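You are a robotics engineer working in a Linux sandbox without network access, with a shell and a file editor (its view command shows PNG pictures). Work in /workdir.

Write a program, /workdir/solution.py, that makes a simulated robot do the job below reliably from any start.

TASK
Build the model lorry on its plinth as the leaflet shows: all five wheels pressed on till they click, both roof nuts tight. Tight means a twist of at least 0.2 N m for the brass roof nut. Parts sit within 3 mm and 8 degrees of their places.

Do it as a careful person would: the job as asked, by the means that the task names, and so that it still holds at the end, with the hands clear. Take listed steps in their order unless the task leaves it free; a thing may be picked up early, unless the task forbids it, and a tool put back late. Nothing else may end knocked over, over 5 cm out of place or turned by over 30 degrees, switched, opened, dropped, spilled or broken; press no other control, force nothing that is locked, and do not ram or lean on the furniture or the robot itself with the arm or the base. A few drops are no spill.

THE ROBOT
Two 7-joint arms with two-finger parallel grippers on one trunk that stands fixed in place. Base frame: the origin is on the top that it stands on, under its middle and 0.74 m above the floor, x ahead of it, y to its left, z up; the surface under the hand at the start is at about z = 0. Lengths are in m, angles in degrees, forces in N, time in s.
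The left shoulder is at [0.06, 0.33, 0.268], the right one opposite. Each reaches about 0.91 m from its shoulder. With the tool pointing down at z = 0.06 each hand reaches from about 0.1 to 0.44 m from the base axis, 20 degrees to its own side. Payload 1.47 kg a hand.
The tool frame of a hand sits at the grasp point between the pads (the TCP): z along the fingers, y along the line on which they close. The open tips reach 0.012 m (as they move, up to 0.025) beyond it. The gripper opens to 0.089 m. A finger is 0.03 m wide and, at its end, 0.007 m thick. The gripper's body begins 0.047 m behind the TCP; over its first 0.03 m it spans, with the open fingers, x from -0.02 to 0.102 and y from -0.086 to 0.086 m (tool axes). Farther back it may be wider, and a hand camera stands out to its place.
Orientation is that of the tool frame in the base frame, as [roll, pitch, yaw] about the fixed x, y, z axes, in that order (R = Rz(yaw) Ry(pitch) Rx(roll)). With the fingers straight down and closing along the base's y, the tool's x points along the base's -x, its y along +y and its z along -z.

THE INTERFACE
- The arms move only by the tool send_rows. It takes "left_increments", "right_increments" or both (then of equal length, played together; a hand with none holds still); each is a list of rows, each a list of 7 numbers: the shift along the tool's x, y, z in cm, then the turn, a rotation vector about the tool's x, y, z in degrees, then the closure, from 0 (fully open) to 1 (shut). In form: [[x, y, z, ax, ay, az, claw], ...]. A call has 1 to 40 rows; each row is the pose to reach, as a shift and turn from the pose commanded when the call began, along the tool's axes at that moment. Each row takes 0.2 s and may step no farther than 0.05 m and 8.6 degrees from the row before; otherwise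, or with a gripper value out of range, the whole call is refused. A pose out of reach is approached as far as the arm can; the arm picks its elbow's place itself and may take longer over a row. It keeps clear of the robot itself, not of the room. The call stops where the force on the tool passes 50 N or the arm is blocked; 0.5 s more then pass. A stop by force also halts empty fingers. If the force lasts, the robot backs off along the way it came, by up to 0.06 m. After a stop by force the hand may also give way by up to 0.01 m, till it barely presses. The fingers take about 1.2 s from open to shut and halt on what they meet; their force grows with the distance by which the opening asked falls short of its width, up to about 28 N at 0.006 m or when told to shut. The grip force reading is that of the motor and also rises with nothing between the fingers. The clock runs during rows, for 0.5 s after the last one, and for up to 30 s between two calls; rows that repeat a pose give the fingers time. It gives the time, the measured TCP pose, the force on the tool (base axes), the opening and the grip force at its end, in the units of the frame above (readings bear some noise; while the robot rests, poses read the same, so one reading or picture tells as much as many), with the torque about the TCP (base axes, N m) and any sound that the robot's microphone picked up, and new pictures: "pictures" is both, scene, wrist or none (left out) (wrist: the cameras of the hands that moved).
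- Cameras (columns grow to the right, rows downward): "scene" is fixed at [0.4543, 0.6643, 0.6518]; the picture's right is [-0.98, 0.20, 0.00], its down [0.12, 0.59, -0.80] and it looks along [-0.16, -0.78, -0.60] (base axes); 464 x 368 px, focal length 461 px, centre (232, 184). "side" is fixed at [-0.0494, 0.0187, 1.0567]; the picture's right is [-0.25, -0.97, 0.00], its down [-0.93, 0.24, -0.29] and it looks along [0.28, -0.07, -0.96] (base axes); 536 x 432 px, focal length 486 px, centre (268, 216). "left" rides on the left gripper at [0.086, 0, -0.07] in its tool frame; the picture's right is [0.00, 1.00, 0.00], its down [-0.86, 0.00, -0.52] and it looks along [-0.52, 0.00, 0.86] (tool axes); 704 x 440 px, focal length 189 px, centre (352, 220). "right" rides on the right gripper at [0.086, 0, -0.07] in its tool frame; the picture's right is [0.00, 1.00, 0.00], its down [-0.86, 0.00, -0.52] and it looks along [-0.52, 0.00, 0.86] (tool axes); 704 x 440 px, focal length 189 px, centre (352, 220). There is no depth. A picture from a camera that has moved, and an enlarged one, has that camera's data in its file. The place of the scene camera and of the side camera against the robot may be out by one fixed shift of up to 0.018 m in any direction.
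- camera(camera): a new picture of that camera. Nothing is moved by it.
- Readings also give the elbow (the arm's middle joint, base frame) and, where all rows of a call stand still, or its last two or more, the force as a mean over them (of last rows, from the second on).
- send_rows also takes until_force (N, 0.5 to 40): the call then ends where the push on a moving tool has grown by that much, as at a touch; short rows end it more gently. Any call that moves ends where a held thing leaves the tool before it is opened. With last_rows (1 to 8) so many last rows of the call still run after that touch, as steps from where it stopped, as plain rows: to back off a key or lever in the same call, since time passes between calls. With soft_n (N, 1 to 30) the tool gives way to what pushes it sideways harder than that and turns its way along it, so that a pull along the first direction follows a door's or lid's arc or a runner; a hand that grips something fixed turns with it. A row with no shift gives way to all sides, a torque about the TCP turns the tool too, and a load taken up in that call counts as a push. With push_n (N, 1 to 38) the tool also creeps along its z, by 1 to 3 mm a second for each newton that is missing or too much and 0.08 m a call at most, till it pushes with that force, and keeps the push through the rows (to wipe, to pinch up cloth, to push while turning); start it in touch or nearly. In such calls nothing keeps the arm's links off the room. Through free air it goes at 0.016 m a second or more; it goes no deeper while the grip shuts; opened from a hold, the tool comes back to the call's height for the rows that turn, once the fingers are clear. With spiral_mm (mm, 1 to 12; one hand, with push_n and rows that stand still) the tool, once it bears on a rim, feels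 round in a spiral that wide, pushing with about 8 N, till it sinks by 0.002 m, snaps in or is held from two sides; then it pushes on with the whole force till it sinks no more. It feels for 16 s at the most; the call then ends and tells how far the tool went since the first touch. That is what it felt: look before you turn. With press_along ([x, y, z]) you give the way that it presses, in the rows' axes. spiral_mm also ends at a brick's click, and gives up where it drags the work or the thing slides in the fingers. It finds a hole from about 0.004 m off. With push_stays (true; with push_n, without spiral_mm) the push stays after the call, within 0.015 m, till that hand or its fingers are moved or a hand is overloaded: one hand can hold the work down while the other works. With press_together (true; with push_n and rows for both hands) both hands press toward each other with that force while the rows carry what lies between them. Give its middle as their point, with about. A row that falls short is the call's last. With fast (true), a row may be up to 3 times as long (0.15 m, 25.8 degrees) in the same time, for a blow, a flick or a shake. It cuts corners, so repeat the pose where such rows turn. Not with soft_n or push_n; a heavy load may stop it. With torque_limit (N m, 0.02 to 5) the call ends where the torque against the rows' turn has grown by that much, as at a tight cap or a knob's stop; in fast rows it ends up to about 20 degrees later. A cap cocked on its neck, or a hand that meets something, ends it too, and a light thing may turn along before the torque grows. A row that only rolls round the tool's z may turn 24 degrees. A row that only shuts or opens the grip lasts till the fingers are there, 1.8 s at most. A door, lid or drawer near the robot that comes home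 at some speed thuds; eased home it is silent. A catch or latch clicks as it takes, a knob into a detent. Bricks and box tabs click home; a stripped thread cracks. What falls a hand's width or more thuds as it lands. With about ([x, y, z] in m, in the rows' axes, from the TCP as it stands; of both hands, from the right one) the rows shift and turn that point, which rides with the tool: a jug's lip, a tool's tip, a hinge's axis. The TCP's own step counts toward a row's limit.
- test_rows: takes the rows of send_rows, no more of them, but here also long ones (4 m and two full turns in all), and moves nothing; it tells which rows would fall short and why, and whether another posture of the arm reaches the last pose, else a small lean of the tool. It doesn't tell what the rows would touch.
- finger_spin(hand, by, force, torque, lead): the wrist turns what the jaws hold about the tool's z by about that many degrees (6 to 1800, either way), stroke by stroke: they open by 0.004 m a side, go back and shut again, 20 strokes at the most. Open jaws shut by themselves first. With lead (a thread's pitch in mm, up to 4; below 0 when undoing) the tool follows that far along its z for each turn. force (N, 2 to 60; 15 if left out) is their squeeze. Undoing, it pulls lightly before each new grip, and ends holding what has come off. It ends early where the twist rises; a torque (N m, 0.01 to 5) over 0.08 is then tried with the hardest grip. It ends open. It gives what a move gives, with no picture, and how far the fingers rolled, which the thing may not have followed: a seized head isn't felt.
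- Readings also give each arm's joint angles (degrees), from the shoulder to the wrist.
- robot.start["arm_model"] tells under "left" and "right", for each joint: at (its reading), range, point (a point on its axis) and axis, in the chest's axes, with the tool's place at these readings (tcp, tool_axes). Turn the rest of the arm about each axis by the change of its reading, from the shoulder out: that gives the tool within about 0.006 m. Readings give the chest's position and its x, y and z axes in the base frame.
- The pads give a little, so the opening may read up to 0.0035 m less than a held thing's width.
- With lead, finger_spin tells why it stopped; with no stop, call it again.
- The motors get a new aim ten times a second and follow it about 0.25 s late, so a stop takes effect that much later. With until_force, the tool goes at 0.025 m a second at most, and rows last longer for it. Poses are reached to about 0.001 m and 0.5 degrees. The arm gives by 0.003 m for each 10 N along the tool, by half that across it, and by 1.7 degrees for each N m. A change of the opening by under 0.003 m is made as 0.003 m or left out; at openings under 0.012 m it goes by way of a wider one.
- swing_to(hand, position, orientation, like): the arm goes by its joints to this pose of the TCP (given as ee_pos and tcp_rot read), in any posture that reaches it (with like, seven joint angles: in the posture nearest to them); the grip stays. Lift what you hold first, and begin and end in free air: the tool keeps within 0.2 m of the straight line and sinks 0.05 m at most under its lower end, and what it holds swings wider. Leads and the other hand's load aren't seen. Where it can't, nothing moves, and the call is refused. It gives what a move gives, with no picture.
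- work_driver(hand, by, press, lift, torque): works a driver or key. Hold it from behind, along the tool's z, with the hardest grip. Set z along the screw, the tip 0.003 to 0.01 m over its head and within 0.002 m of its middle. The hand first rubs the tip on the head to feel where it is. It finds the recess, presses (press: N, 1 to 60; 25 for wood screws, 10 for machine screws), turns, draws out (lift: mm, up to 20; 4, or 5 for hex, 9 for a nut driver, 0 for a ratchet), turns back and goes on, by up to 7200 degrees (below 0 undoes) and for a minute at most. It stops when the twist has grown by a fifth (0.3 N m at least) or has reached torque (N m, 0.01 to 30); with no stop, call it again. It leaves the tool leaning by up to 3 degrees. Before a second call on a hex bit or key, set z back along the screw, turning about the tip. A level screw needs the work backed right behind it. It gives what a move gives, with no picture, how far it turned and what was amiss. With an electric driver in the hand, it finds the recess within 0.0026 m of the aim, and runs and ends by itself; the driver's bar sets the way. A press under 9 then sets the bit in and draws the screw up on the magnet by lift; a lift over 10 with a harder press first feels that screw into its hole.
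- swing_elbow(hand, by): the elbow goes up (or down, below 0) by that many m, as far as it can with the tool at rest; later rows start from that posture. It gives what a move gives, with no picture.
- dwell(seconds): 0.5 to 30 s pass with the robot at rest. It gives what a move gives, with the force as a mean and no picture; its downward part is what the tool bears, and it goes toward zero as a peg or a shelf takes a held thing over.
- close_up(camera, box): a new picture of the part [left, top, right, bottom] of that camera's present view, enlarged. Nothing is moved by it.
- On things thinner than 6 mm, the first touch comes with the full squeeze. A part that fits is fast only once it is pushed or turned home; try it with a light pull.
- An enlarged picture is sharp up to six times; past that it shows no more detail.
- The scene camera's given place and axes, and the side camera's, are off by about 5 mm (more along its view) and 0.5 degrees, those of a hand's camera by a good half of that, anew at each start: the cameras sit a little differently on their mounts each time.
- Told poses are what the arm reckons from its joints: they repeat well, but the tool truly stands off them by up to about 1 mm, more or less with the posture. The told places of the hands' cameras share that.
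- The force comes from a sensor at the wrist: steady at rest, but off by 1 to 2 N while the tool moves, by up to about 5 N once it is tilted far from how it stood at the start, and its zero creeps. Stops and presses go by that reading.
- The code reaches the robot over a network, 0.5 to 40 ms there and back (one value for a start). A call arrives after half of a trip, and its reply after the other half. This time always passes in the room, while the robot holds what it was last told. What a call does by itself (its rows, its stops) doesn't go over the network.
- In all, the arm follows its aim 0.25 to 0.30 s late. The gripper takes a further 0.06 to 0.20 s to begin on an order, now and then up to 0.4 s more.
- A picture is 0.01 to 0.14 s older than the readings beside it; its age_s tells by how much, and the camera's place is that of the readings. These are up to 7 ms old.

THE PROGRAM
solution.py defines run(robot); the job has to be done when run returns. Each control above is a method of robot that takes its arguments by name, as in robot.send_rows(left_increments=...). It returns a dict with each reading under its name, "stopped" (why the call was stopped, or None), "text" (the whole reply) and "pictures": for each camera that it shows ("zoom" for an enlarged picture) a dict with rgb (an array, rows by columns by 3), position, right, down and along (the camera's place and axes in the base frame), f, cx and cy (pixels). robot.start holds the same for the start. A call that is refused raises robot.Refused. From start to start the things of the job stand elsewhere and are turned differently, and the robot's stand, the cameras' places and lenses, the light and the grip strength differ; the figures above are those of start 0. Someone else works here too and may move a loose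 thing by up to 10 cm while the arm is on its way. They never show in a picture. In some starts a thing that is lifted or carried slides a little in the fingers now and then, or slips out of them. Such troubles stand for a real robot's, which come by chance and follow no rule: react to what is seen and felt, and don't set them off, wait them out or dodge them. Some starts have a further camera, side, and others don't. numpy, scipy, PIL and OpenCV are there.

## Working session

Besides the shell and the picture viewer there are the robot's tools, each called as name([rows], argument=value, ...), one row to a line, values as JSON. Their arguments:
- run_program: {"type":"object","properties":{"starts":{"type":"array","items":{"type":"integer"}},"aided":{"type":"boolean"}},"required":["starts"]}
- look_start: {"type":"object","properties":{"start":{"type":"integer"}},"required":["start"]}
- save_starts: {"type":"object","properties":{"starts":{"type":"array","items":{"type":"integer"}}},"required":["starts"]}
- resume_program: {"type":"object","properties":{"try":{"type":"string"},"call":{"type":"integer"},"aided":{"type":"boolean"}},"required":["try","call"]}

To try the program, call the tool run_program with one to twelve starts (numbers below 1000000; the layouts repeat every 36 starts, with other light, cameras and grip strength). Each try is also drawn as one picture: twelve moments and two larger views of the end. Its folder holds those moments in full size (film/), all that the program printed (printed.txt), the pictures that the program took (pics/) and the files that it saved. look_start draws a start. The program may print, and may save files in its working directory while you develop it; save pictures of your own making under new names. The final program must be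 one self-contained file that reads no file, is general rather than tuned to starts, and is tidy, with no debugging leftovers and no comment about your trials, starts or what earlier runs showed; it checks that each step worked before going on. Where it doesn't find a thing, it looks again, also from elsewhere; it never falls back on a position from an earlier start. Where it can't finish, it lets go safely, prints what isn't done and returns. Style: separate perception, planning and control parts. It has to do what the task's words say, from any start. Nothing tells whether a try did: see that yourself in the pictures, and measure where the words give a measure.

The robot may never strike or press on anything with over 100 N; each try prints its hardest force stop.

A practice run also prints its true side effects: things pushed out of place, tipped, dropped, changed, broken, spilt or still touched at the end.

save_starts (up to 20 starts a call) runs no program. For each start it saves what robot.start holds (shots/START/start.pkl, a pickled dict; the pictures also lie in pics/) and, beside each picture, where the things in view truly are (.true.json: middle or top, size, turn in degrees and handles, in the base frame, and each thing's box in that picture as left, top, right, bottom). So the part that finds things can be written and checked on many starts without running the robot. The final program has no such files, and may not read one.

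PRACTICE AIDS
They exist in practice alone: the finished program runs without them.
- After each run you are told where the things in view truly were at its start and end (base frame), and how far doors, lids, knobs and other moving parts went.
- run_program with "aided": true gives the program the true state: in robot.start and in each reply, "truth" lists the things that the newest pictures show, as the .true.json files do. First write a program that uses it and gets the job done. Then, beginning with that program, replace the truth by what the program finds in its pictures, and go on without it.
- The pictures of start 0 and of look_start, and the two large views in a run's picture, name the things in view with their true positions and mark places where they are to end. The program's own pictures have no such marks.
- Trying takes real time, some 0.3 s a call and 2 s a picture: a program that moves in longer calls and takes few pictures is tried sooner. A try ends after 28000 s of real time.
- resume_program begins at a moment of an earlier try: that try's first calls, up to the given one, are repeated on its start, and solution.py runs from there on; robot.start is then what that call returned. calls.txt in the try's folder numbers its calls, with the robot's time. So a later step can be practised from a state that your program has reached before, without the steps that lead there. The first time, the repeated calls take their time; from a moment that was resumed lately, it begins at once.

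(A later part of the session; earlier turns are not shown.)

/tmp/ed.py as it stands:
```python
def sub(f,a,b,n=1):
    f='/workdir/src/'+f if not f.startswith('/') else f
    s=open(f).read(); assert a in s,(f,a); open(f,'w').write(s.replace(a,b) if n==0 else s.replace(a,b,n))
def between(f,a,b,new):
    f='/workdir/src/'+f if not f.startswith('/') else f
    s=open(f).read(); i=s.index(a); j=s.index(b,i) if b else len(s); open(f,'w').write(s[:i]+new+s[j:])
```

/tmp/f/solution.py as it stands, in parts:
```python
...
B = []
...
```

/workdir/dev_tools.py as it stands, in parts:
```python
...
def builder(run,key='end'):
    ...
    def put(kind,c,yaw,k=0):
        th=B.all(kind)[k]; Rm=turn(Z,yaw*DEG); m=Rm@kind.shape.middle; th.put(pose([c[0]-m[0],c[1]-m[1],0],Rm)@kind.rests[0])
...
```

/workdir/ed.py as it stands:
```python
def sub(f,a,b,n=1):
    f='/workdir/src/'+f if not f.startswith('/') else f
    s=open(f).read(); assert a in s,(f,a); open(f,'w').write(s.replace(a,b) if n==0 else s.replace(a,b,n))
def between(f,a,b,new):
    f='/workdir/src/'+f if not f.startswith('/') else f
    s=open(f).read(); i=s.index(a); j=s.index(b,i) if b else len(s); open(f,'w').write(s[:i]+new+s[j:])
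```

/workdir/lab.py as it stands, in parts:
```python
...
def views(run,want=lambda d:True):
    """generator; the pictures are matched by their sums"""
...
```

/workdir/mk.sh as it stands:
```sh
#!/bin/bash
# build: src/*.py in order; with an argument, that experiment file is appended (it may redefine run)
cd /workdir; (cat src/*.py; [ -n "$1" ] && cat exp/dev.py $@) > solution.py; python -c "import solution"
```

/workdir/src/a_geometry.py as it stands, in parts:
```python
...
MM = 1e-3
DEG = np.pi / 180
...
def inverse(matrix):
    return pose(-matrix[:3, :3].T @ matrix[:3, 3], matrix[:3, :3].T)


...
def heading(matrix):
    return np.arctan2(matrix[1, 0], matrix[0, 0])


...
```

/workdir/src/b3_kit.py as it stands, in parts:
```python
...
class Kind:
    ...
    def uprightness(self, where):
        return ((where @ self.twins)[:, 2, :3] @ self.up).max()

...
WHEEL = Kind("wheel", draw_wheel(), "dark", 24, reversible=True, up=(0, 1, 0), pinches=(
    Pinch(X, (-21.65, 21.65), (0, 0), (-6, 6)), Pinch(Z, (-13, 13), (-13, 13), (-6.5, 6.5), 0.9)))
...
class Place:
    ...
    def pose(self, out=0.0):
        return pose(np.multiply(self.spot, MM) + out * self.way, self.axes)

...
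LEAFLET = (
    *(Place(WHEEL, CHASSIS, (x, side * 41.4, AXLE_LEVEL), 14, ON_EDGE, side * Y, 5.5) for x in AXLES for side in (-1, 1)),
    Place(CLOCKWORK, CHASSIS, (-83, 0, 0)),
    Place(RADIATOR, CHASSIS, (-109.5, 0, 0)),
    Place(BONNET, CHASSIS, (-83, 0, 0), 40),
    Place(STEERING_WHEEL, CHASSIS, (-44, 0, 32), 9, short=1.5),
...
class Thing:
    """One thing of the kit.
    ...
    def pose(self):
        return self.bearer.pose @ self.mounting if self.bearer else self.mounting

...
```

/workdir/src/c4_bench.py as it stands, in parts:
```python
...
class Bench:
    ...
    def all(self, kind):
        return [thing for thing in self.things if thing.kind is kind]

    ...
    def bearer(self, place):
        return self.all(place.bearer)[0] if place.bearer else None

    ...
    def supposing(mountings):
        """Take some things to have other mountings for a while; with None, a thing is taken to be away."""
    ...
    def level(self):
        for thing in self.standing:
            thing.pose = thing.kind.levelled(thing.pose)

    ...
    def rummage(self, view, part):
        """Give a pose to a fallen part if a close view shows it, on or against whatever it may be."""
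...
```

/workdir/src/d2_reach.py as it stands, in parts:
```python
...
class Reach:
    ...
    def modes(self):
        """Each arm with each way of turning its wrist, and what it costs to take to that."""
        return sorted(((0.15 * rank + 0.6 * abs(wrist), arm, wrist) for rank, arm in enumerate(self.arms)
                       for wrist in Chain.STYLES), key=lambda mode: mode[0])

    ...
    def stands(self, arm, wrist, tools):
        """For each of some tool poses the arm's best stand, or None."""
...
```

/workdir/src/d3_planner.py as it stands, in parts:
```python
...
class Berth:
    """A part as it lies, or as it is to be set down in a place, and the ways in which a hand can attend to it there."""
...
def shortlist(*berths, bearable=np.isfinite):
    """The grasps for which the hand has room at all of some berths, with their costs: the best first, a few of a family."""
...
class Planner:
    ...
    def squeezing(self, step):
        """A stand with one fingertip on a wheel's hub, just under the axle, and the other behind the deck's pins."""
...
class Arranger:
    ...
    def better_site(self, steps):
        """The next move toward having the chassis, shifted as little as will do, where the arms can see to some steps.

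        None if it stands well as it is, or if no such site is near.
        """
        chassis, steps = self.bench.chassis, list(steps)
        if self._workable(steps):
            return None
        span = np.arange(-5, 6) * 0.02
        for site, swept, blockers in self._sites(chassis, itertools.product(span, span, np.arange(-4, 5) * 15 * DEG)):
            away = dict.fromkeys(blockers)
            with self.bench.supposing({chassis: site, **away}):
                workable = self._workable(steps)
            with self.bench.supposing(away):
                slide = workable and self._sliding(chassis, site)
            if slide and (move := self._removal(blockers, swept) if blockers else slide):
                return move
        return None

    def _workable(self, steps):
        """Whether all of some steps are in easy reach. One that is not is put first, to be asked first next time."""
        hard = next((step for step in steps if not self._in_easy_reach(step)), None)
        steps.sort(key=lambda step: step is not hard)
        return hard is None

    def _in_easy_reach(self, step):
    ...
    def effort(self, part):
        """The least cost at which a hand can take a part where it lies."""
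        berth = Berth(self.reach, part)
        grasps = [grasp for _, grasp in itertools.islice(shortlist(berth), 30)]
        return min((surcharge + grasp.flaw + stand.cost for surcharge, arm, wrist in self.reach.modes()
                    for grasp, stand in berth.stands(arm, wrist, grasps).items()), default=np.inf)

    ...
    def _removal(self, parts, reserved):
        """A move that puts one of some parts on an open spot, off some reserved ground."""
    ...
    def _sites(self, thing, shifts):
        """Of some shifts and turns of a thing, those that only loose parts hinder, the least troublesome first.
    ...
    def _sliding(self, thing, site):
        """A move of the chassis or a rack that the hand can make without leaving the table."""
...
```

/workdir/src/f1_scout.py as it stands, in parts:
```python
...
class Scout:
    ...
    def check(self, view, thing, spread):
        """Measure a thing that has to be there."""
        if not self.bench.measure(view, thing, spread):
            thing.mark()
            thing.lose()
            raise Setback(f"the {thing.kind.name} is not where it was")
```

```bash
cd /workdir && sleep 420; cat /tmp/feasA.txt /tmp/feasB.txt
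```

```text
026_start1 SHIFT-chas(20,60,-30 l) r l r l r45(2.4) r15 l l l r l l^ l45^(2.5) l l rf 30s
026_start2 SEAT:r>table ROOF:r>table SHIFT-chas(40,20,-0 r) l l15 r15 rf r r r45^(5.2) r r r rf(2.2) r30(2.7) r30(3.0) r r r 53s
026_start3 SHIFT-chas(-20,0,-0 r) r r l l l l15 l l l r r l l l rf l15^>table(3.3) l 24s
026_start4 SHIFT-chas(20,20,-15 r) l l r r l l30 l l l l^ r r r l l l 15s
026_start6 r r r l r r r30^(3.2) r l r l l l15>slot(4.3) l l r r 11s
026_start9 [bolder] [bolder] [bolder] [bolder] [NO wheel] [FAST] l r21 [FAST] r15 r60(3.4) l15 [bolder] l60(4.1) l15(2.4) [FAST] r30(2.5) r30 r15 r30 r15 r15(2.0) [bolder] [bolder] [bolder] [bolder] [NO nut] [FAST] [bolder] [bolder] r(4.2) {r 3.0 135} 288s
0 r r l l l l l l r r r l15 l15 r r [bolder] [bolder] [bolder] [bolder] [NO nut] 10s
1 SHIFT-chas(20,60,30 l) r r r15 l r15(2.7) r r r l r15 l30 l^ l45^(2.4) l l [bolder] [bolder] [bolder] [bolder] [NO nut] 18s
2 ROOF:r>table SHIFT-chas(20,-60,-15 r) l15 r r15 rf r r r60f^(4.7) r r r rf(2.2) r30(2.8) r30(3.1) r r [bolder] [bolder] [bolder] [bolder] [NO nut] 51s
3 l l l l l15 l l l l r r l l l l15^>table(3.1) l [bolder] [bolder] [bolder] [bolder] [NO nut] 6s
4 SHIFT-chas(20,20,-15 r) r l r r l l l l r l^(2.3) r r r r r [bolder] [bolder] [bolder] [bolder] [NO nut] 16s
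5 RADI:r>table SHIFT-chas(20,0,-0 r) r r l l r r r r15f^(2.9) r r r r r r r [bolder] [bolder] [bolder] [bolder] [NO nut] 21s
6 l l l l r r r30^(3.2) r l r l l r45^(2.8) r r [bolder] [bolder] [bolder] [bolder] [NO nut] 8s
7 r15 rf rf l15 r r r r r r r r r r rf [bolder] [bolder] [bolder] [bolder] [NO nut] 38s
8 r r r r^ r r15 l l r r l15 l^ l45^(2.5) l l [bolder] [bolder] [bolder] [bolder] [NO nut] 20s
```

```bash
cd /workdir && ls shots/9 shots/9/pics 2>/dev/null; cat exp/plan.py | head -50; cat exp/vroom.py; cat /tmp/feasA.txt /tmp/feasB.txt | tail -n +7 | cut -c1-220
```

```text
shots/9:
pics
start.pkl

shots/9/pics:
000_left.json
000_left.png
000_left.true.json
000_right.json
000_right.png
000_right.true.json
000_scene.json
000_scene.png
000_scene.true.json
000_side.json
000_side.png
000_side.true.json
from lab import *
import dev_tools as D
def draw(b,tag,S=480):
    px=lambda p:np.c_[(.5-np.atleast_2d(p)[:,1])*S,(.72-np.atleast_2d(p)[:,0])*S]
    im=np.zeros((int(.87*S),int(1.35*S),3),np.uint8); r,c=np.indices(im.shape[:2]); P=np.stack([.72-r/S,.5-c/S,np.zeros(r.shape)],-1)
    for z,v in ((.02,60),(.1,110),(.2,160),(.32,220)): im[b.bench.room.clearance(P+z*Z)<0]=v
    for f,rad in zip(FEET,(.05,.063,.063)):
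        cv2.circle(im,tuple(px(f)[0].astype(int)),int(rad*S),(255,255,255),-1); cv2.circle(im,tuple(px(f)[0].astype(int)),int((.15 if rad>.05 else .08)*S),(0,0,200),1)
    for t in b.bench.placed:
        h=cv2.convexHull(px(carry(t.pose,t.kind.shape.corners)).astype(np.int32)); cv2.polylines(im,[h],True,(0,255,0),1)
        if not t.bearer: cv2.putText(im,t.kind.name[:4],tuple(px(t.middle)[0].astype(int)+[-12,-8]),0,.4,(0,255,255))
    q=px(carry(b.bench.chassis.pose,[[0,0,0],[-.12,0,0]])).astype(int); cv2.arrowedLine(im,tuple(q[0]),tuple(q[1]),(255,0,255))
    cv2.putText(im,tag,(3,14),0,.5,(0,0,255)); return im
if __name__=='__main__': tile([draw(D.from_truth(int(a)) if a.isdigit() else D.builder(a),a) for a in sys.argv[1:]],3)
from lab import *
import dev_tools as D
run=sys.argv[1]; d=D.states(run)['end']; b=D.bench(d)
h=b.room.heights; top=b.room.top(); im=cv2.applyColorMap((h/0.28*255).astype(np.uint8),cv2.COLORMAP_JET); im[~top]//=3
S=5; im=cv2.resize(im,None,fx=S,fy=S,interpolation=cv2.INTER_NEAREST)
for s,w in b.drawn():
    p=(carry(w,s.corners)-Room.CORNER)[:,1::-1]/Room.CELL*S+S/2; cv2.polylines(im,[cv2.convexHull(p.astype(np.int32))],True,(255,255,255),1)
for x,y in((.06,.33),(.06,-.33),(0,0)): cv2.circle(im,(int((y+1.25)/Room.CELL*S),int((x+.45)/Room.CELL*S)),20,(0,0,0),2)
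cv2.imwrite('v/m.png',im[::-1,::-1])
0 r r l l l l l l r r r l15 l15 r r [bolder] [bolder] [bolder] [bolder] [NO nut] 10s
1 SHIFT-chas(20,60,30 l) r r r15 l r15(2.7) r r r l r15 l30 l^ l45^(2.4) l l [bolder] [bolder] [bolder] [bolder] [NO nut] 18s
2 ROOF:r>table SHIFT-chas(20,-60,-15 r) l15 r r15 rf r r r60f^(4.7) r r r rf(2.2) r30(2.8) r30(3.1) r r [bolder] [bolder] [bolder] [bolder] [NO nut] 51s
3 l l l l l15 l l l l r r l l l l15^>table(3.1) l [bolder] [bolder] [bolder] [bolder] [NO nut] 6s
4 SHIFT-chas(20,20,-15 r) r l r r l l l l r l^(2.3) r r r r r [bolder] [bolder] [bolder] [bolder] [NO nut] 16s
5 RADI:r>table SHIFT-chas(20,0,-0 r) r r l l r r r r15f^(2.9) r r r r r r r [bolder] [bolder] [bolder] [bolder] [NO nut] 21s
6 l l l l r r r30^(3.2) r l r l l r45^(2.8) r r [bolder] [bolder] [bolder] [bolder] [NO nut] 8s
7 r15 rf rf l15 r r r r r r r r r r rf [bolder] [bolder] [bolder] [bolder] [NO nut] 38s
8 r r r r^ r r15 l l r r l15 l^ l45^(2.5) l l [bolder] [bolder] [bolder] [bolder] [NO nut] 20s
```

```bash
cd /workdir && export OMP_NUM_THREADS=1; timeout 200 python -m exp.plan 033_start9 026_start9 9; cat /tmp/feasA.txt | tail -n +7 | cut -c1-250; cat /tmp/feasB.txt | tail -n +10 | cut -c1-250
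```

```text
(no output)
```

View /workdir/v/m.png

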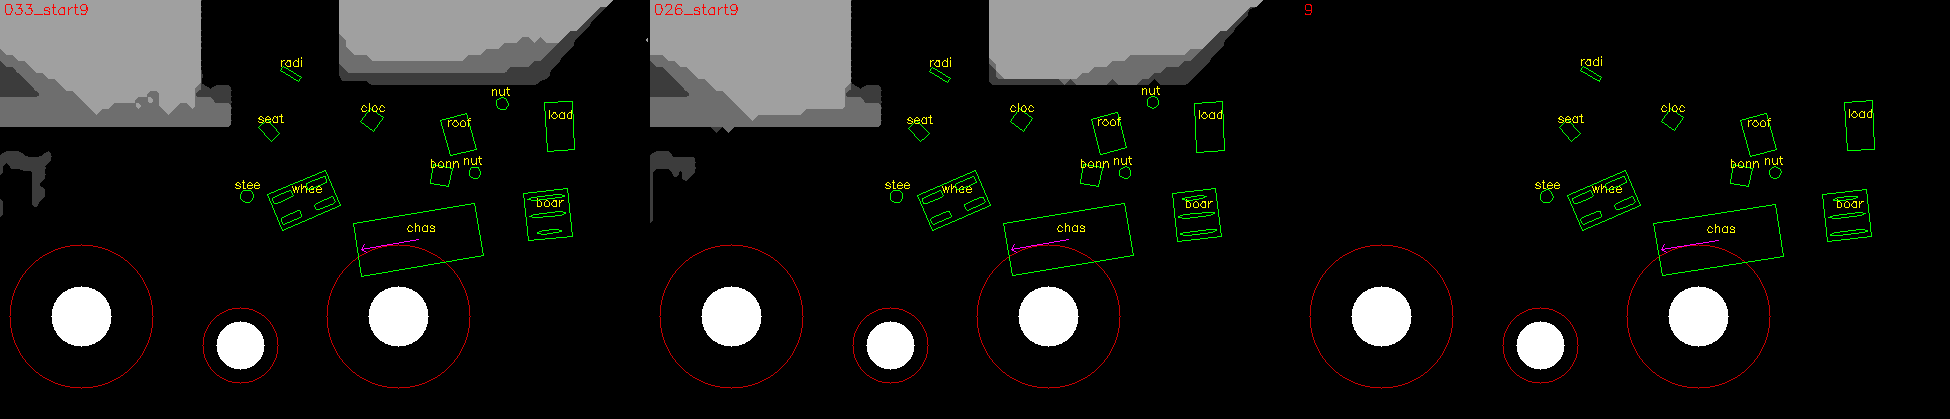

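View /workdir/shots/9/pics/000_side.png

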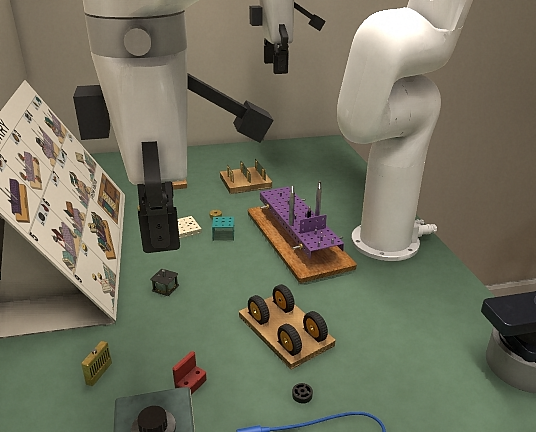

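```bash
cd /workdir && export OMP_NUM_THREADS=1; cat > exp/t.py <<'E'
from lab import *
import dev_tools as D
b=D.builder('033_start9'); B=b.bench; B.level(); A=b.arranger; ch=B.chassis; steps=list(b.remaining)
print('effort',A.effort(ch))
span=np.arange(-5,6)*.02; n=0; t0=time.time()
S=A._sites(ch,itertools.product(span,span,np.arange(-4,5)*15*DEG)); print(len(S))
for site,swept,bl in S:
    away=dict.fromkeys(bl)
    with B.supposing({ch:site,**away}): w=A._workable(steps)
    if w:
        with B.supposing(away): sl=A._sliding(ch,site)
        d=site[:3,3]-ch.pose[:3,3]
        print((d/MM).round(),round(heading(site@inverse(ch.pose))/DEG),[x.kind.name for x in bl],bool(sl), bool(sl) and bool(A._removal(bl,swept)),'%.0f'%(time.time()-t0),flush=True); n+=1
        if n>14: break
E
timeout 500 python -m exp.t; cat /tmp/feasA.txt | tail -n +7 | cut -c1-250; cat /tmp/feasB.txt | tail -n +10 | cut -c1-250
```

```text
effort 1.6341255602546363
327
026_start10 SHIFT-chas(-40,0,-0 r) r r r SHIFT-whee(38,0,20 lf^) r r r15 r r60^>table(4.3) r l r l l l l l l30>table(3.2) l 67s
026_start14 SHIFT-chas(20,20,-15 r) r l l l l l l l l l r15 r15 rf r r l 16s
9 [bolder] [bolder] [bolder] [bolder] [NO wheel] [FAST] l r21(2.0) [FAST] rf r60(3.3) l15 [bolder] l60(3.9) l15(2.5) [FAST] r30(2.0) r30 r15 r30 r15 r15(2.0) [bolder] [bolder] [bolder] [bolder] [NO nut] [FAST] [bolder] [bolder] [bolder] [bolder] [NO 
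```

```bash
cd /workdir && export OMP_NUM_THREADS=1; cat > exp/t.py <<'E'
from lab import *
import dev_tools as D
b=D.builder('033_start9'); B=b.bench; B.level(); A=b.arranger; ch=B.chassis; steps=list(b.remaining)
span=np.arange(-5,6)*.02; n=0; t0=time.time()
S=A._sites(ch,itertools.product(span,span,np.arange(-4,5)*15*DEG)); print(len(S), ch.pose[:3,3])
for site,swept,bl in S:
    d=site[:3,3]-ch.pose[:3,3]
    if d[0]<.07 or round(d[1]/.02)%2 or abs(heading(site@inverse(ch.pose)))>.3: continue
    away=dict.fromkeys(bl)
    with B.supposing({ch:site,**away}): hard=[(LEAFLET.index(s),s.kind.name) for s in steps if not A._in_easy_reach(s)]
    print((d/MM).round(),round(heading(site@inverse(ch.pose))/DEG),[x.kind.name for x in bl],hard,flush=True)
E
timeout 500 python -m exp.t
```

```text
327 [ 0.22   -0.3714  0.056 ]
[80.  0.  0.] 0 ['bonnet', 'nut'] [(0, 'wheel'), (2, 'wheel')]
[80.  0.  0.] -15 ['bonnet', 'nut'] [(0, 'wheel'), (2, 'wheel')]
[ 80. -40.   0.] 0 ['bonnet', 'nut'] [(0, 'wheel'), (4, 'clockwork unit'), (6, 'bonnet')]
[ 80. -40.   0.] -15 ['bonnet', 'nut'] [(0, 'wheel'), (2, 'wheel')]
[100.   0.   0.] -15 ['bonnet', 'nut'] [(0, 'wheel'), (2, 'wheel')]
[100. -40.   0.] 0 ['bonnet', 'nut'] [(0, 'wheel')]
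[100. -40.   0.] -15 ['bonnet', 'nut'] [(0, 'wheel')]
[80.  0.  0.] 15 ['bonnet', 'roof', 'nut'] [(0, 'wheel')]
[ 80. -40.   0.] 15 ['bonnet', 'roof', 'nut'] [(0, 'wheel'), (4, 'clockwork unit'), (6, 'bonnet')]
[100.   0.   0.] 0 ['bonnet', 'roof', 'nut'] [(0, 'wheel')]
[100.   0.   0.] 15 ['bonnet', 'roof', 'nut'] [(0, 'wheel')]
[100. -40.   0.] 15 ['bonnet', 'roof', 'nut'] [(0, 'wheel'), (4, 'clockwork unit'), (6, 'bonnet')]
```

```bash
cd /workdir && export OMP_NUM_THREADS=1; cat > exp/t.py <<'E'
from lab import *
import dev_tools as D
b=D.builder('033_start9'); B=b.bench; B.level(); A=b.arranger; ch=B.chassis; steps=list(b.remaining)
span=np.arange(-5,8)*.02; n=0; t0=time.time()
S=A._sites(ch,itertools.product(span,span,np.arange(-6,7)*15*DEG)); print(len(S), ch.pose[:3,3])
step=LEAFLET[0]
for site,swept,bl in S:
    d=site[:3,3]-ch.pose[:3,3]
    if d[0]<.05 or round(d[1]/.02)%2 : continue
    away=dict.fromkeys(bl)
    with B.supposing({ch:site,**away}):
        sq=b.planner.squeezing(step)
        berth = Berth(b.reach, Thing(step.kind), step)
        ranked = list(itertools.islice(shortlist(berth), 6))
        grasps = [grasp for cost, grasp in ranked if cost < min(ranked[0][0] + 0.12, 1.0)]
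        c={(arm.side[0],wrist):round(min([s.cost for s in berth.stands(arm,wrist,grasps).values()],default=9),1) for _,arm,wrist in b.reach.modes()}
    if min(c.values())<3: print((d/MM).round(),round(heading(site@inverse(ch.pose))/DEG),[x.kind.name for x in bl],sq and round(sq.cost,1),{k:float(v) for k,v in c.items() if v<9},flush=True)
E
timeout 500 python -m exp.t | head -50
```

```text
627 [ 0.22   -0.3714  0.056 ]
[60.  0.  0.] -30 ['bonnet'] None {('l', 0): 1.0, ('r', 1): 1.3, ('r', -1): 1.3}
[80.  0.  0.] -30 ['bonnet'] 0.7 {('l', 0): 0.6, ('r', 1): 0.9, ('r', -1): 0.9}
[60.  0.  0.] -45 ['bonnet'] 0.2 {('l', 0): 0.2, ('r', 1): 0.5, ('r', -1): 0.5}
[ 80. -40.   0.] -30 ['bonnet'] 1.0 {('l', 0): 1.1, ('r', 1): 1.3, ('r', -1): 1.3}
[ 60. -40.   0.] -45 ['bonnet'] 0.6 {('l', 0): 0.5, ('r', 1): 0.7, ('r', -1): 0.7}
[80.  0.  0.] -45 ['bonnet'] 0.2 {('r', 0): 1.4, ('l', 0): 0.2, ('r', 1): 0.5, ('r', -1): 0.5}
[ 80. -40.   0.] -45 ['bonnet'] 0.2 {('r', 0): 1.6, ('l', 0): 0.2, ('r', 1): 0.5, ('r', -1): 0.5}
[60.  0.  0.] -60 ['bonnet'] 0.2 {('r', 0): 1.3, ('l', 0): 0.2, ('r', 1): 0.5, ('r', -1): 0.5}
[ 60. -40.   0.] -60 ['bonnet'] 0.2 {('r', 0): 1.4, ('l', 0): 0.2, ('r', 1): 0.5, ('r', -1): 0.5}
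[100.   0.   0.] -45 ['bonnet'] 0.2 {('r', 0): 0.8, ('l', 0): 0.2, ('r', 1): 0.5, ('r', -1): 0.5}
[80.  0.  0.] -60 ['bonnet'] 0.2 {('r', 0): 0.7, ('l', 0): 0.2, ('r', 1): 0.5, ('r', -1): 0.5}
[ 80. -40.   0.] -60 ['bonnet'] 0.2 {('r', 0): 0.9, ('l', 0): 0.2, ('r', 1): 0.5, ('r', -1): 0.5}
[100.   0.   0.] -15 ['bonnet', 'nut'] None {('l', 0): 1.0, ('r', 1): 1.3, ('r', -1): 1.3}
[60.  0.  0.] -75 ['bonnet'] 0.2 {('r', 0): 0.4, ('l', 0): 0.2, ('r', 1): 0.5, ('r', -1): 0.5}
[100.   0.   0.] -60 ['bonnet'] 0.2 {('r', 0): 0.3, ('l', 0): 0.2, ('r', 1): 0.5, ('r', -1): 0.5}
[100. -40.   0.] -60 ['bonnet'] 0.2 {('r', 0): 0.4, ('l', 0): 0.2, ('r', 1): 0.5, ('r', -1): 0.5}
[100.   0.   0.] -30 ['bonnet', 'nut'] 0.2 {('r', 0): 1.6, ('l', 0): 0.2, ('r', 1): 0.5, ('r', -1): 0.5}
[80.  0.  0.] -75 ['bonnet'] 0.1 {('r', 0): 0.3, ('l', 0): 0.2, ('r', 1): 0.5, ('r', -1): 0.5}
[100. -40.   0.] -30 ['bonnet', 'nut'] 0.5 {('r', 0): 1.7, ('l', 0): 0.6, ('r', 1): 0.8, ('r', -1): 0.8}
[100.   0.   0.] -75 ['bonnet'] 0.0 {('r', 0): 0.2, ('l', 0): 0.2, ('r', 1): 0.5, ('r', -1): 0.5}
[60.  0.  0.] -90 ['bonnet'] 0.0 {('r', 0): 0.2, ('l', 0): 0.2, ('r', 1): 0.5, ('r', -1): 0.5}
[60. 40.  0.] -90 ['bonnet'] 0.0 {('r', 0): 0.2, ('l', 0): 0.2, ('r', 1): 0.5, ('r', -1): 0.5}
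[100. -40.   0.] -45 ['bonnet', 'nut'] 0.2 {('r', 0): 1.0, ('l', 0): 0.2, ('r', 1): 0.5, ('r', -1): 0.5}
[120. -40.   0.] -30 ['bonnet', 'nut'] 0.2 {('r', 0): 1.2, ('l', 0): 0.2, ('r', 1): 0.5, ('r', -1): 0.5}
[80. 40.  0.] -90 ['bonnet'] 0.0 {('r', 0): 0.2, ('l', 0): 0.2, ('r', 1): 0.5, ('r', -1): 0.5}
[140.   0.   0.] -15 ['bonnet', 'nut'] 0.2 {('r', 0): 1.2, ('l', 0): 0.2, ('r', 1): 0.5, ('r', -1): 0.5}
[120.   0.   0.] -45 ['clockwork unit', 'bonnet'] 0.2 {('r', 0): 0.4, ('l', 0): 0.2, ('r', 1): 0.5, ('r', -1): 0.5}
[140. -40.   0.] -15 ['bonnet', 'nut'] 0.3 {('r', 0): 1.3, ('l', 0): 0.4, ('r', 1): 0.7, ('r', -1): 0.7}
[120. -40.   0.] -45 ['bonnet', 'nut'] 0.2 {('r', 0): 0.4, ('l', 0): 0.2, ('r', 1): 0.5, ('r', -1): 0.5}
[ 60. -40.   0.] -75 ['bonnet', 'roof'] 0.2 {('r', 0): 0.8, ('l', 0): 0.2, ('r', 1): 0.5, ('r', -1): 0.5}
[100. -40.   0.] 60 ['bonnet', 'nut'] 1.3 {('r', 1): 1.2, ('r', -1): 1.1}
[140. -40.   0.] -30 ['bonnet', 'nut'] 0.2 {('r', 0): 0.6, ('l', 0): 0.2, ('r', 1): 0.5, ('r', -1): 0.5}
[ 80. -40.   0.] -75 ['bonnet', 'roof'] 0.2 {('r', 0): 0.3, ('l', 0): 0.2, ('r', 1): 0.5, ('r', -1): 0.5}
[120.   0.   0.] -60 ['clockwork unit', 'bonnet'] 0.1 {('r', 0): 0.2, ('l', 0): 0.2, ('r', 1): 0.5, ('r', -1): 0.5}
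[100. -40.   0.] 30 ['bonnet', 'roof', 'nut'] None {('r', 1): 1.5, ('r', -1): 1.5}
[120.   0.   0.] -15 ['bonnet', 'roof', 'nut'] 0.6 {('r', 0): 1.7, ('l', 0): 0.7, ('r', 1): 1.0, ('r', -1): 1.0}
[120.  40.   0.] 60 ['bonnet', 'roof'] 1.7 {('r', 1): 1.3, ('r', -1): 1.3}
[100.   0.   0.] 75 ['bonnet', 'nut'] 1.2 {('r', 1): 1.0, ('r', -1): 0.9}
[120. -40.   0.] -15 ['bonnet', 'roof', 'nut'] 0.8 {('l', 0): 0.9, ('r', 1): 1.2, ('r', -1): 1.2}
[120. -40.   0.] 15 ['bonnet', 'roof', 'nut'] None {('r', 1): 1.6, ('r', -1): 1.6}
[100. -40.   0.] -75 ['bonnet', 'nut'] 0.0 {('r', 0): 0.2, ('l', 0): 0.2, ('r', 1): 0.5, ('r', -1): 0.5}
[100. -40.   0.] 75 ['bonnet', 'nut'] 0.8 {('r', 0): 1.0, ('r', 1): 0.5, ('r', -1): 0.4}
[100.  40.   0.] 75 ['clockwork unit', 'bonnet'] 1.7 {('r', 1): 1.3, ('r', -1): 1.3}
[140. -80.   0.] -30 ['bonnet', 'nut'] 0.6 {('r', 0): 0.7, ('l', 0): 0.6, ('r', 1): 0.5, ('r', -1): 0.5}
[120.   0.   0.] -30 ['clockwork unit', 'bonnet', 'nut'] 0.2 {('r', 0): 1.0, ('l', 0): 0.2, ('r', 1): 0.5, ('r', -1): 0.5}
[120.   0.   0.] 30 ['bonnet', 'roof', 'nut'] None {('r', 1): 1.5, ('r', -1): 1.5}
[140.   0.   0.] -60 ['clockwork unit', 'bonnet'] 0.0 {('r', 0): 0.2, ('l', 0): 0.2, ('r', 1): 0.5, ('r', -1): 0.5}
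[80.  0.  0.] -90 ['bonnet', 'roof'] 0.0 {('r', 0): 0.2, ('l', 0): 0.2, ('r', 1): 0.5, ('r', -1): 0.5}
[120. -40.   0.] 30 ['bonnet', 'roof', 'nut'] 1.7 {('r', 1): 1.1, ('r', -1): 1.1}Traceback (most recent call last):
  File "<frozen runpy>", line 203, in _run_module_as_main
  File "<frozen runpy>", line 88, in _run_code
  File "/workdir/exp/t.py", line 17, in <module>
    if min(c.values())<3: print((d/MM).round(),round(heading(site@inverse(ch.pose))/DEG),[x.kind.name for x in bl],sq and round(sq.cost,1),{k:float(v) for k,v in c.items() if v<9},flush=True)
                          ~~~~~^^^^^^^^^^^^^^^^^^^^^^^^^^^^^^^^^^^^^^^^^^^^^^^^^^^^^^^^^^^^^^^^^^^^^^^^^^^^^^^^^^^^^^^^^^^^^^^^^^^^^^^^^^^^^^^^^^^^^^^^^^^^^^^^^^^^^^^^^^^^^^^^^^^^^^^^^^^^^^^^
BrokenPipeError: [Errno 32] Broken pipe
Exception ignored on flushing sys.stdout:
BrokenPipeError: [Errno 32] Broken pipe
```

```bash
cd /workdir && export OMP_NUM_THREADS=1; cat > exp/t.py <<'E'
from lab import *
import dev_tools as D
b=D.builder('033_start9'); B=b.bench; B.level(); A=b.arranger; ch=B.chassis; steps=list(b.remaining)
span=np.arange(-5,8)*.02; n=0; t0=time.time()
S=A._sites(ch,itertools.product(span,span,np.arange(-6,7)*15*DEG)); print(len(S), ch.pose[:3,3])
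for site,swept,bl in S:
    d=site[:3,3]-ch.pose[:3,3]
    if d[0]<.05 or round(d[1]/.02)%2 : continue
    away=dict.fromkeys(bl)
    with B.supposing({ch:site,**away}):
        if not A._in_easy_reach(LEAFLET[0]): continue
        hard=[(LEAFLET.index(s),s.kind.name[:4]) for s in steps if not A._in_easy_reach(s)]
    with B.supposing(away): sl=not hard and A._sliding(ch,site)
    print((d/MM).round(),round(heading(site@inverse(ch.pose))/DEG),[x.kind.name[:4] for x in bl],hard,bool(sl),flush=True); n+=1
    if n>30: break
E
timeout 550 python -m exp.t;  cat /tmp/feasA.txt | tail -n +9 | cut -c1-250; cat /tmp/feasB.txt | tail -n +11 | sed 's/\[bolder\] \[bolder\] \[bolder\] \[bolder\] \[NO nut\] \([0-9]*s\)$/\1/' | cut -c1-250
```

```text
627 [ 0.22   -0.3714  0.056 ]
[80.  0.  0.] -30 ['bonn'] [(2, 'whee'), (11, 'side')] False
[60.  0.  0.] -45 ['bonn'] [(2, 'whee'), (8, 'seat'), (9, 'load'), (10, 'tail'), (11, 'side')] False
[ 80. -40.   0.] -30 ['bonn'] [(2, 'whee')] False
[ 60. -40.   0.] -45 ['bonn'] [(2, 'whee'), (9, 'load'), (10, 'tail'), (11, 'side')] False
[80.  0.  0.] -45 ['bonn'] [(2, 'whee'), (9, 'load'), (10, 'tail'), (11, 'side')] False
[ 80. -40.   0.] -45 ['bonn'] [(2, 'whee'), (11, 'side')] False
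[60.  0.  0.] -60 ['bonn'] [(2, 'whee'), (3, 'whee'), (8, 'seat'), (9, 'load'), (10, 'tail'), (11, 'side'), (12, 'side')] False
[ 60. -40.   0.] -60 ['bonn'] [(2, 'whee'), (9, 'load'), (10, 'tail'), (11, 'side')] False
[100.   0.   0.] -45 ['bonn'] [(2, 'whee'), (11, 'side')] False
[80.  0.  0.] -60 ['bonn'] [(2, 'whee'), (9, 'load'), (10, 'tail'), (11, 'side')] False
[ 80. -40.   0.] -60 ['bonn'] [(2, 'whee'), (9, 'load'), (10, 'tail'), (11, 'side')] False
[60.  0.  0.] -75 ['bonn'] [(2, 'whee'), (3, 'whee'), (8, 'seat'), (9, 'load'), (10, 'tail'), (11, 'side'), (12, 'side')] False
[100.   0.   0.] -60 ['bonn'] [(2, 'whee'), (9, 'load'), (10, 'tail'), (11, 'side')] False
[100. -40.   0.] -60 ['bonn'] [(2, 'whee'), (11, 'side')] False
[100.   0.   0.] -30 ['bonn', 'nut'] [(2, 'whee')] False
[80.  0.  0.] -75 ['bonn'] [(2, 'whee'), (3, 'whee'), (9, 'load'), (10, 'tail'), (11, 'side'), (12, 'side')] False
[100. -40.   0.] -30 ['bonn', 'nut'] [(2, 'whee')] False
[100.   0.   0.] -75 ['bonn'] [(2, 'whee'), (9, 'load'), (10, 'tail'), (11, 'side')] False
[60.  0.  0.] -90 ['bonn'] [(2, 'whee'), (3, 'whee'), (8, 'seat'), (9, 'load'), (10, 'tail'), (11, 'side'), (12, 'side')] False
[60. 40.  0.] -90 ['bonn'] [(2, 'whee'), (3, 'whee'), (8, 'seat'), (9, 'load'), (10, 'tail'), (11, 'side'), (12, 'side')] False
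[100. -40.   0.] -45 ['bonn', 'nut'] [(2, 'whee')] False
[120. -40.   0.] -30 ['bonn', 'nut'] [] True
[80. 40.  0.] -90 ['bonn'] [(2, 'whee'), (3, 'whee'), (9, 'load'), (10, 'tail'), (12, 'side')] False
[140.   0.   0.] -15 ['bonn', 'nut'] [] True
[120.   0.   0.] -45 ['cloc', 'bonn'] [(2, 'whee')] False
[140. -40.   0.] -15 ['bonn', 'nut'] [] True
[120. -40.   0.] -45 ['bonn', 'nut'] [(2, 'whee')] False
[ 60. -40.   0.] -75 ['bonn', 'roof'] [(2, 'whee'), (3, 'whee'), (9, 'load'), (10, 'tail'), (11, 'side'), (12, 'side')] False
[140. -40.   0.] -30 ['bonn', 'nut'] [] True
[ 80. -40.   0.] -75 ['bonn', 'roof'] [(2, 'whee'), (9, 'load'), (10, 'tail'), (11, 'side')] False
[120.   0.   0.] -60 ['cloc', 'bonn'] [(2, 'whee'), (10, 'tail')] False
026_start15 r r r r^(2.1) l45^>table(6.6) r r15 r15>table(3.4) r r r15(2.5) rf(2.4) l l15^ l30^>slot(6.2) l15^ [bolder] [bolder] [bolder] l60>table(5.4) r l l 58s
026_start16 SHIFT-chas(0,-20,-0 r) r r l l r r r r l l15^(2.6) l15 l r r r r 19s
026_start24 r SHIFT-whee(27,-27,-0 l15f^) <55s> r r^ l45^(3.7) r l l l l r l l30^ l60^>slot(5.9) l30^ l15(2.0) l l45>table(3.7) l 122s
10 r r r SHIFT-whee(38,0,20 r^) <27s> r r r r r60^>table(4.2) r l r l l l l l 63s
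11 r r r^ r15(2.7) r r r r r r l l l r r 44s
12 r r r l l l r l r r l l l l r 5s
13 r r r r15 r60^(2.4) r r r r r l l l^ r r 24s
14 SHIFT-chas(20,20,-15 l) l l l l l l l l l l r15 r15 rf r r 17s
15 r r r r^ r60^>table(4.5) r r15 r15>table(3.5) r r r15(2.2) rf(2.1) l l15^ l60^>slot(5.3) l15^ l l 51s
16 SHIFT-chas(0,-20,0 l) r r r r r r r r r l15^(2.7) l15 l r r r 15s
17 r r r r r r r r r l15 l15 l l l r 8s
18 r r r r r r15^(2.4) r r r^ r l15 l l r r 7s
19 l15 <27s> r r r l r15^(2.3) l l l r r l l l l 40s
20 SHIFT-chas(20,40,-0 l) l15 l15 l l l l15 l l r^ r r r15 r r r 25s
21 r r r r r r l l l r l l l l r 4s
```

```bash
cd /workdir && export OMP_NUM_THREADS=1; python - <<'E'
from ed import *
sub('d3_planner.py','span = np.arange(-5, 6) * 0.02','span = np.arange(-7, 8) * 0.02')
E
./mk.sh; pkill -f "exp.feas 026"; cat exp/rum.py; (timeout 1500 python -m exp.feas 033_start{9,2,12,15,23,24} 026_start27 > /tmp/feasA2.txt 2>&1 &); grep -n "SETBACK\|STEP" runs/035_start5/log.txt | tail -20
```

```text
"""rum.py run kind first last [x y z]: replay the rummaging on the close views of a run"""
from lab import *
import solution as S, dev_tools as D
run,name,a,b=sys.argv[1],sys.argv[2],int(sys.argv[3]),int(sys.argv[4]); ims=[]
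def tr(tag,*x):
    if tag=='identify':
        for t,f in x[0].items(): print('    %.2f'%f.support,(carry(f.pose,t.kind.shape.middle)/MM).round(),f.pose[2,:3].round(2),end='')
S.trace=tr
for v in views(run,lambda d:a<=d['call']<=b):
    B=D.bench(v.d['state'],[Thing(Kind('hand',Shape(),'dark')) for _ in range(2)])
    parts=[t for t in B.lost if t.kind.name.startswith(name)]
    if not parts: continue
    p=parts[0]; p.last_seen=np.eye(4); t0=time.time(); print(v.d['call'],'f%.0f'%v.focal,end=' ')
    if v.focal<200: print('signs',[ (v.on_level(v.project(f.mean(0)),.01)[:2]/MM).round().tolist() for f in B.signs(v,p.kind)],end='')
    else:
        B.rummage(v,p)
        if p.mounting is not None: ims.append(overlay(bgr(v),v,p.kind.shape,p.pose))
    print(' %.1fs'%(time.time()-t0))
if ims: tile(ims[:6],2)
15:52 STEP 0 wheel clock 49.0 real 106
55:135 STEP 1 wheel clock 180.8 real 335
62:148 SETBACK the wheel slipped from the right hand
127:343 STEP 2 wheel clock 369.6 real 812
155:394 STEP 3 wheel clock 432.4 real 914
156:394 SETBACK no wheel can be brought to its place
160:408 SETBACK no wheel can be brought to its place
161:408 SETBACK no wheel can be brought to its place
162:408 SETBACK no wheel can be brought to its place
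```

```bash
cd /workdir && export OMP_NUM_THREADS=1; cat > exp/t.py <<'E'
from lab import *
import dev_tools as D, exp.feas as F
b=D.builder('035_start5','end'); B=b.bench
for a in b.arms: a.stand=None
p=[t for t in B.lost if t.kind is WHEEL][0]; p.last_seen=np.eye(4)
for v in views('035_start5',lambda d:394<=d['call']<=408):
    if v.focal>200 and p.mounting is None: B.rummage(v,p); print(v.d['call'],p.mounting is not None)
if p.mounting is None:
  for v in views('035_start5',lambda d:150<=d['call']<=340):
    if v.focal>200 and p.mounting is None: B.rummage(v,p); print(v.d['call'],p.mounting is not None)
print(p.pose, p.kind.uprightness(p.pose))
F.check(b,'5',True)
E
timeout 550 python -m exp.t
```

```text
Traceback (most recent call last):
  File "/workdir/exp/t.py", line 5, in <module>
    p=[t for t in B.lost if t.kind is WHEEL][0]; p.last_seen=np.eye(4)
      ~~~~~~~~~~~~~~~~~~~~~~~~~~~~~~~~~~~~~~^^^
IndexError: list index out of range
```

```bash
cd /workdir && export OMP_NUM_THREADS=1; sed -n 55,75p runs/035_start5/log.txt | cut -c1-170; sed -n 150,170p runs/035_start5/log.txt | cut -c1-170; cat > exp/t.py <<'E'
from lab import *
import dev_tools as D, exp.feas as F
b=D.builder('035_start5','end'); B=b.bench
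for t in B.all(WHEEL): print(t.bearer and t.bearer.kind.name, (t.middle/MM).round(), t in b.fitted.values())
E
timeout 550 python -m exp.t
```

```text
135 STEP 1 wheel clock 180.8 real 335
135   plan wheel [278. -93.  26.] to chassis w 43.3 tip [ 0. -8.  8.] total 1.21 right lean 0 [  48  -29    0  147    0   62 -128] cost 0.01 ret 0.00 sweep 0
142     measure wheel rack s 0.62 m 0.000 c 0.83 [ 0.8  0.2  0.3 -0.3 -0.3 -0. ] 
142     measure wheel s 0.67 m 0.000 c 0.39 [-0.1  0.   0.   0.   0.3  0. ] err [ 0.6 -0.  -0.5]
145     grip 43.6 (43.3) 27.5
146   put right lean 0 [-28 -41   0 155   0  66 153] cost 0.99 ret 0.00 sweep 0
148    ! swing_to stopped (right hand): the held thing left the tool; the commanded pose is now the measured one thud
148 SETBACK the wheel slipped from the right hand
152     measure wheel s 0.55 m 0.000 c 0.02 [0.9 1.7 0.8 0.3 4.9 0.3] 
153     measure wheel s 0.53 m 0.152 c 0.02 [-0.5  0.1  0.1  0.   0.1 -0.2] 
162     measure wheel s 0.22 m 0.005 c 0.02 [ 0.3  0.2 -0.3 -0.2 -2.6 -0.5] 
163     measure wheel s 0.21 m 0.307 c 0.08 [ 0.1  0.2 -0.3 -0.  -1.   0.4] 
169     measure wheel s 0.19 m 0.026 c 0.02 [-0.5 -1.1 -0.6 -0.2 -3.8 -1.2] 
174     measure wheel s 0.16 m 0.172 c 0.02 [ 0.4  0.  -0.8  0.1  1.4 -1.3] 
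181   identify 0.22 wheel [ 334. -223.   22.] [1. 0. 0.] |
182     measure wheel s 0.17 m 0.296 c 0.02 [-0.1  0.6 -0.  -0.1 -1.9  0.1] 
183     measure wheel s 0.27 m 0.000 c 0.12 [ 0.7 -0.  -0.8 -0.1 -5.1  0.7] 
187     measure wheel s 0.10 m 0.104 c 0.02 [ 0.7  0.  -0.6 -0.2 -2.7  0.3] 
188     measure wheel s 0.22 m 0.295 c 0.14 [ 0.   0.3 -0.5 -0.1 -2.2  1.5] 
191     measure wheel s 0.66 m 0.000 c 0.03 [ 0.6 -0.1  0.1  0.1  3.5  0.2] 
194     measure wheel s 0.22 m 0.326 c 0.02 [ 0.5 -0.6 -1.3  0.2  4.4  0.5] 
390    ! send_rows None snap
391   squeezed 54.9 1 [-3.1 -1.7  2.5]
394     measure chassis s 0.81 m 0.000 c 0.72 [-0.5  0.5 -0.9  0.3 -0.3 -0.2] err [ 0.1  0.1 -0.5]
394     measure wheel s 0.77 m 0.000 c 0.50 [ 0.1 -0.5  0.6  0.   0.1  0.1] err [ 0.1 -0.2  1. ]
394   released out 0.1 aside 0.8 turn 0.2
394 STEP 3 wheel clock 432.4 real 914
394 SETBACK no wheel can be brought to its place
402     measure wheel s 0.48 m 0.000 c 0.02 [0.2 0.1 0.6 0.8 9.6 0.6] 
407     measure wheel s 0.55 m 0.000 c 0.02 [2.2 2.5 1.3 0.8 9.5 0.8] 
408     measure wheel s 0.68 m 0.000 c 0.18 [ 2.5 -1.   1.   0.2  7.9  0.6] err [-3.2 -0.7  1. ]
408 SETBACK no wheel can be brought to its place
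408 SETBACK no wheel can be brought to its place
408 SETBACK no wheel can be brought to its place
409 END real 1246 cpu 390 fitted 3
chassis [ 391. -460.   45.] True
chassis [ 394. -307.   45.] True
chassis [ 308. -458.   45.] True
chassis [ 305. -459.   46.] False
```

```bash
cd /workdir && export OMP_NUM_THREADS=1; cat > exp/t.py <<'E'
from lab import *
import dev_tools as D, exp.feas as F
b=D.builder('035_start5','end'); B=b.bench
for a in b.arms: a.stand=None
p=[t for t in B.all(WHEEL) if t not in b.fitted.values()][0]; p.last_seen=np.eye(4); p.put(None)
for v in views('035_start5',lambda d:394<=d['call']<=408 or 150<=d['call']<=200):
    if v.focal>200 and p.mounting is None: B.rummage(v,p); print(v.d['call'],p.mounting is not None)
print(p.pose, p.kind.uprightness(p.pose))
F.check(b,'5',True)
E
timeout 550 python -m exp.t
```

```text
151 True
[[ 0.5344  0.845   0.0193  0.3252]
 [-0.7542  0.4665  0.4621 -0.2336]
 [ 0.3815 -0.2615  0.8866  0.015 ]
 [ 0.      0.      0.      1.    ]] 0.4611094084826343
   wheel l3 w 43.3 tip [0. 8. 3.] flaw 0.66 cost 1.97 15.7s
   wheel l w 43.3 tip [ 0. -8. -8.] flaw 0.22 cost 0.22 0.1s
   clockwork unit r w 33.8 tip [0. 0. 8.] flaw 0.06 cost 0.31 0.1s
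   radiator r w 44.0 tip [-5.  0.  4.] flaw 0.06 cost 0.14 0.1s
   bonnet r w 40.0 tip [ 0.  0. 11.] flaw 0.03 cost 0.10 0.1s
   steering wheel r15f^ w 26.0 tip [ 0. -9.  6.] flaw 0.47 cost 2.88 1.5s
   seat r15 w 38.0 tip [15.  0. 19.] flaw 0.19 cost 0.90 1.1s
   load bed r w 56.9 tip [-32.   0.   4.] flaw 0.38 cost 0.53 0.4s
   tailboard r w 6.6 tip [0. 0. 4.] flaw 0.07 cost 0.10 0.2s
   sideboard r w 1.5 tip [0. 0. 4.] flaw 0.07 cost 0.28 0.1s
   sideboard r w 1.5 tip [0. 0. 4.] flaw 0.07 cost 0.48 0.2s
   roof r^ w 76.2 tip [0. 0. 4.] flaw 0.46 cost 1.70 0.8s
   nut r w 24.2 tip [0. 0. 5.] flaw 0.28 cost 0.80 0.3s
   nut r w 24.2 tip [0. 0. 5.] flaw 0.28 cost 0.33 0.2s
5 l3>slot l r r r r15f^(2.9) r15 r r r r r^ r r 21s
```

```bash
cd /workdir && export OMP_NUM_THREADS=1; sleep 240; cat /tmp/feasA2.txt | cut -c1-250; cat /tmp/feasB.txt | tail -n +23 | sed 's/\[bolder\] \[bolder\] \[bolder\] \[bolder\] \[NO nut\] \([0-9]*s\)$/\1/' | cut -c1-250; ./mk.sh exp/j0.py
```

```text
033_start9 BONN:r>table <60s> NUT:r>table <31s> SHIFT-chas(120,-40,-30 rf^) <30s> l15 r r15 r r r r r r r r r r r r r 135s
033_start2 SEAT:r>table ROOF:r>table SHIFT-chas(40,20,0 r) l l15 r15 rf r r r15f^>table(4.7) r r r r rf(2.2) r30(2.7) r30(3.0) r r r 77s
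033_start12 r r l l l l r l r r l l l [bolder] l r l45^>table(4.0) l 9s
033_start15 r r r15 r^ r60^>table(5.9) r r15 r15>table(3.9) r r r15(2.8) rf(2.3) l l15^ l30^>slot(6.3) l15^ l60>table(5.8) r l l 34s
033_start23 l r r r l30^(3.2) l l r l15 rf r15 rf r30 r15 r r 14s
22 r r r r r l l r r l15^ l^ l30^(3.1) r30^(3.7) r r 30s
23 l r r r l30^(3.3) l l r l15 rf r15 rf r30 r r 14s
24 r SHIFT-whee(27,-27,-20 l15f) <36s> r r r30^(3.4) r r r r l r l l30^ l60^>slot(5.7) l30^ l l 95s
25 r r r15 r^ l l l l l r15 r30 l15^ l45^(2.6) l l 19s
26 r r r r l l l l r r15 l l l l l 5s
27 SHIFT-chas(40,-80,60 rf) <45s> r rf r15 rf(2.0) r r r r r r r r r r r 84s
28 l15 r r r15^(2.0) r r30^(3.7) r r r r r l l l l 40s
29 r r r r r^ r l r l r l l l15^ l l 7s
30 l15 r15 r r15^(2.2) l l l l l r l l l l l 43s
31 SHIFT-chas(0,-20,-0 l) l15 l l l l l30(2.3) l l l l^ r l r r r 23s
32 r15 r15 r21 SHIFT-whee(38,0,-20 r^) r r r r r l r l l^ l15^ l l 53s
33 LOAD:r>table SHIFT-chas(80,-60,-15 rf) r r r15 r r r r r r15f^(3.2) r r15 r r r30 r 46s
34 l r15 r r l l l l l r r l l15 l l 19s
35 r r r r15 r r r l r r l l^ r45^(2.8) r l 21s
```

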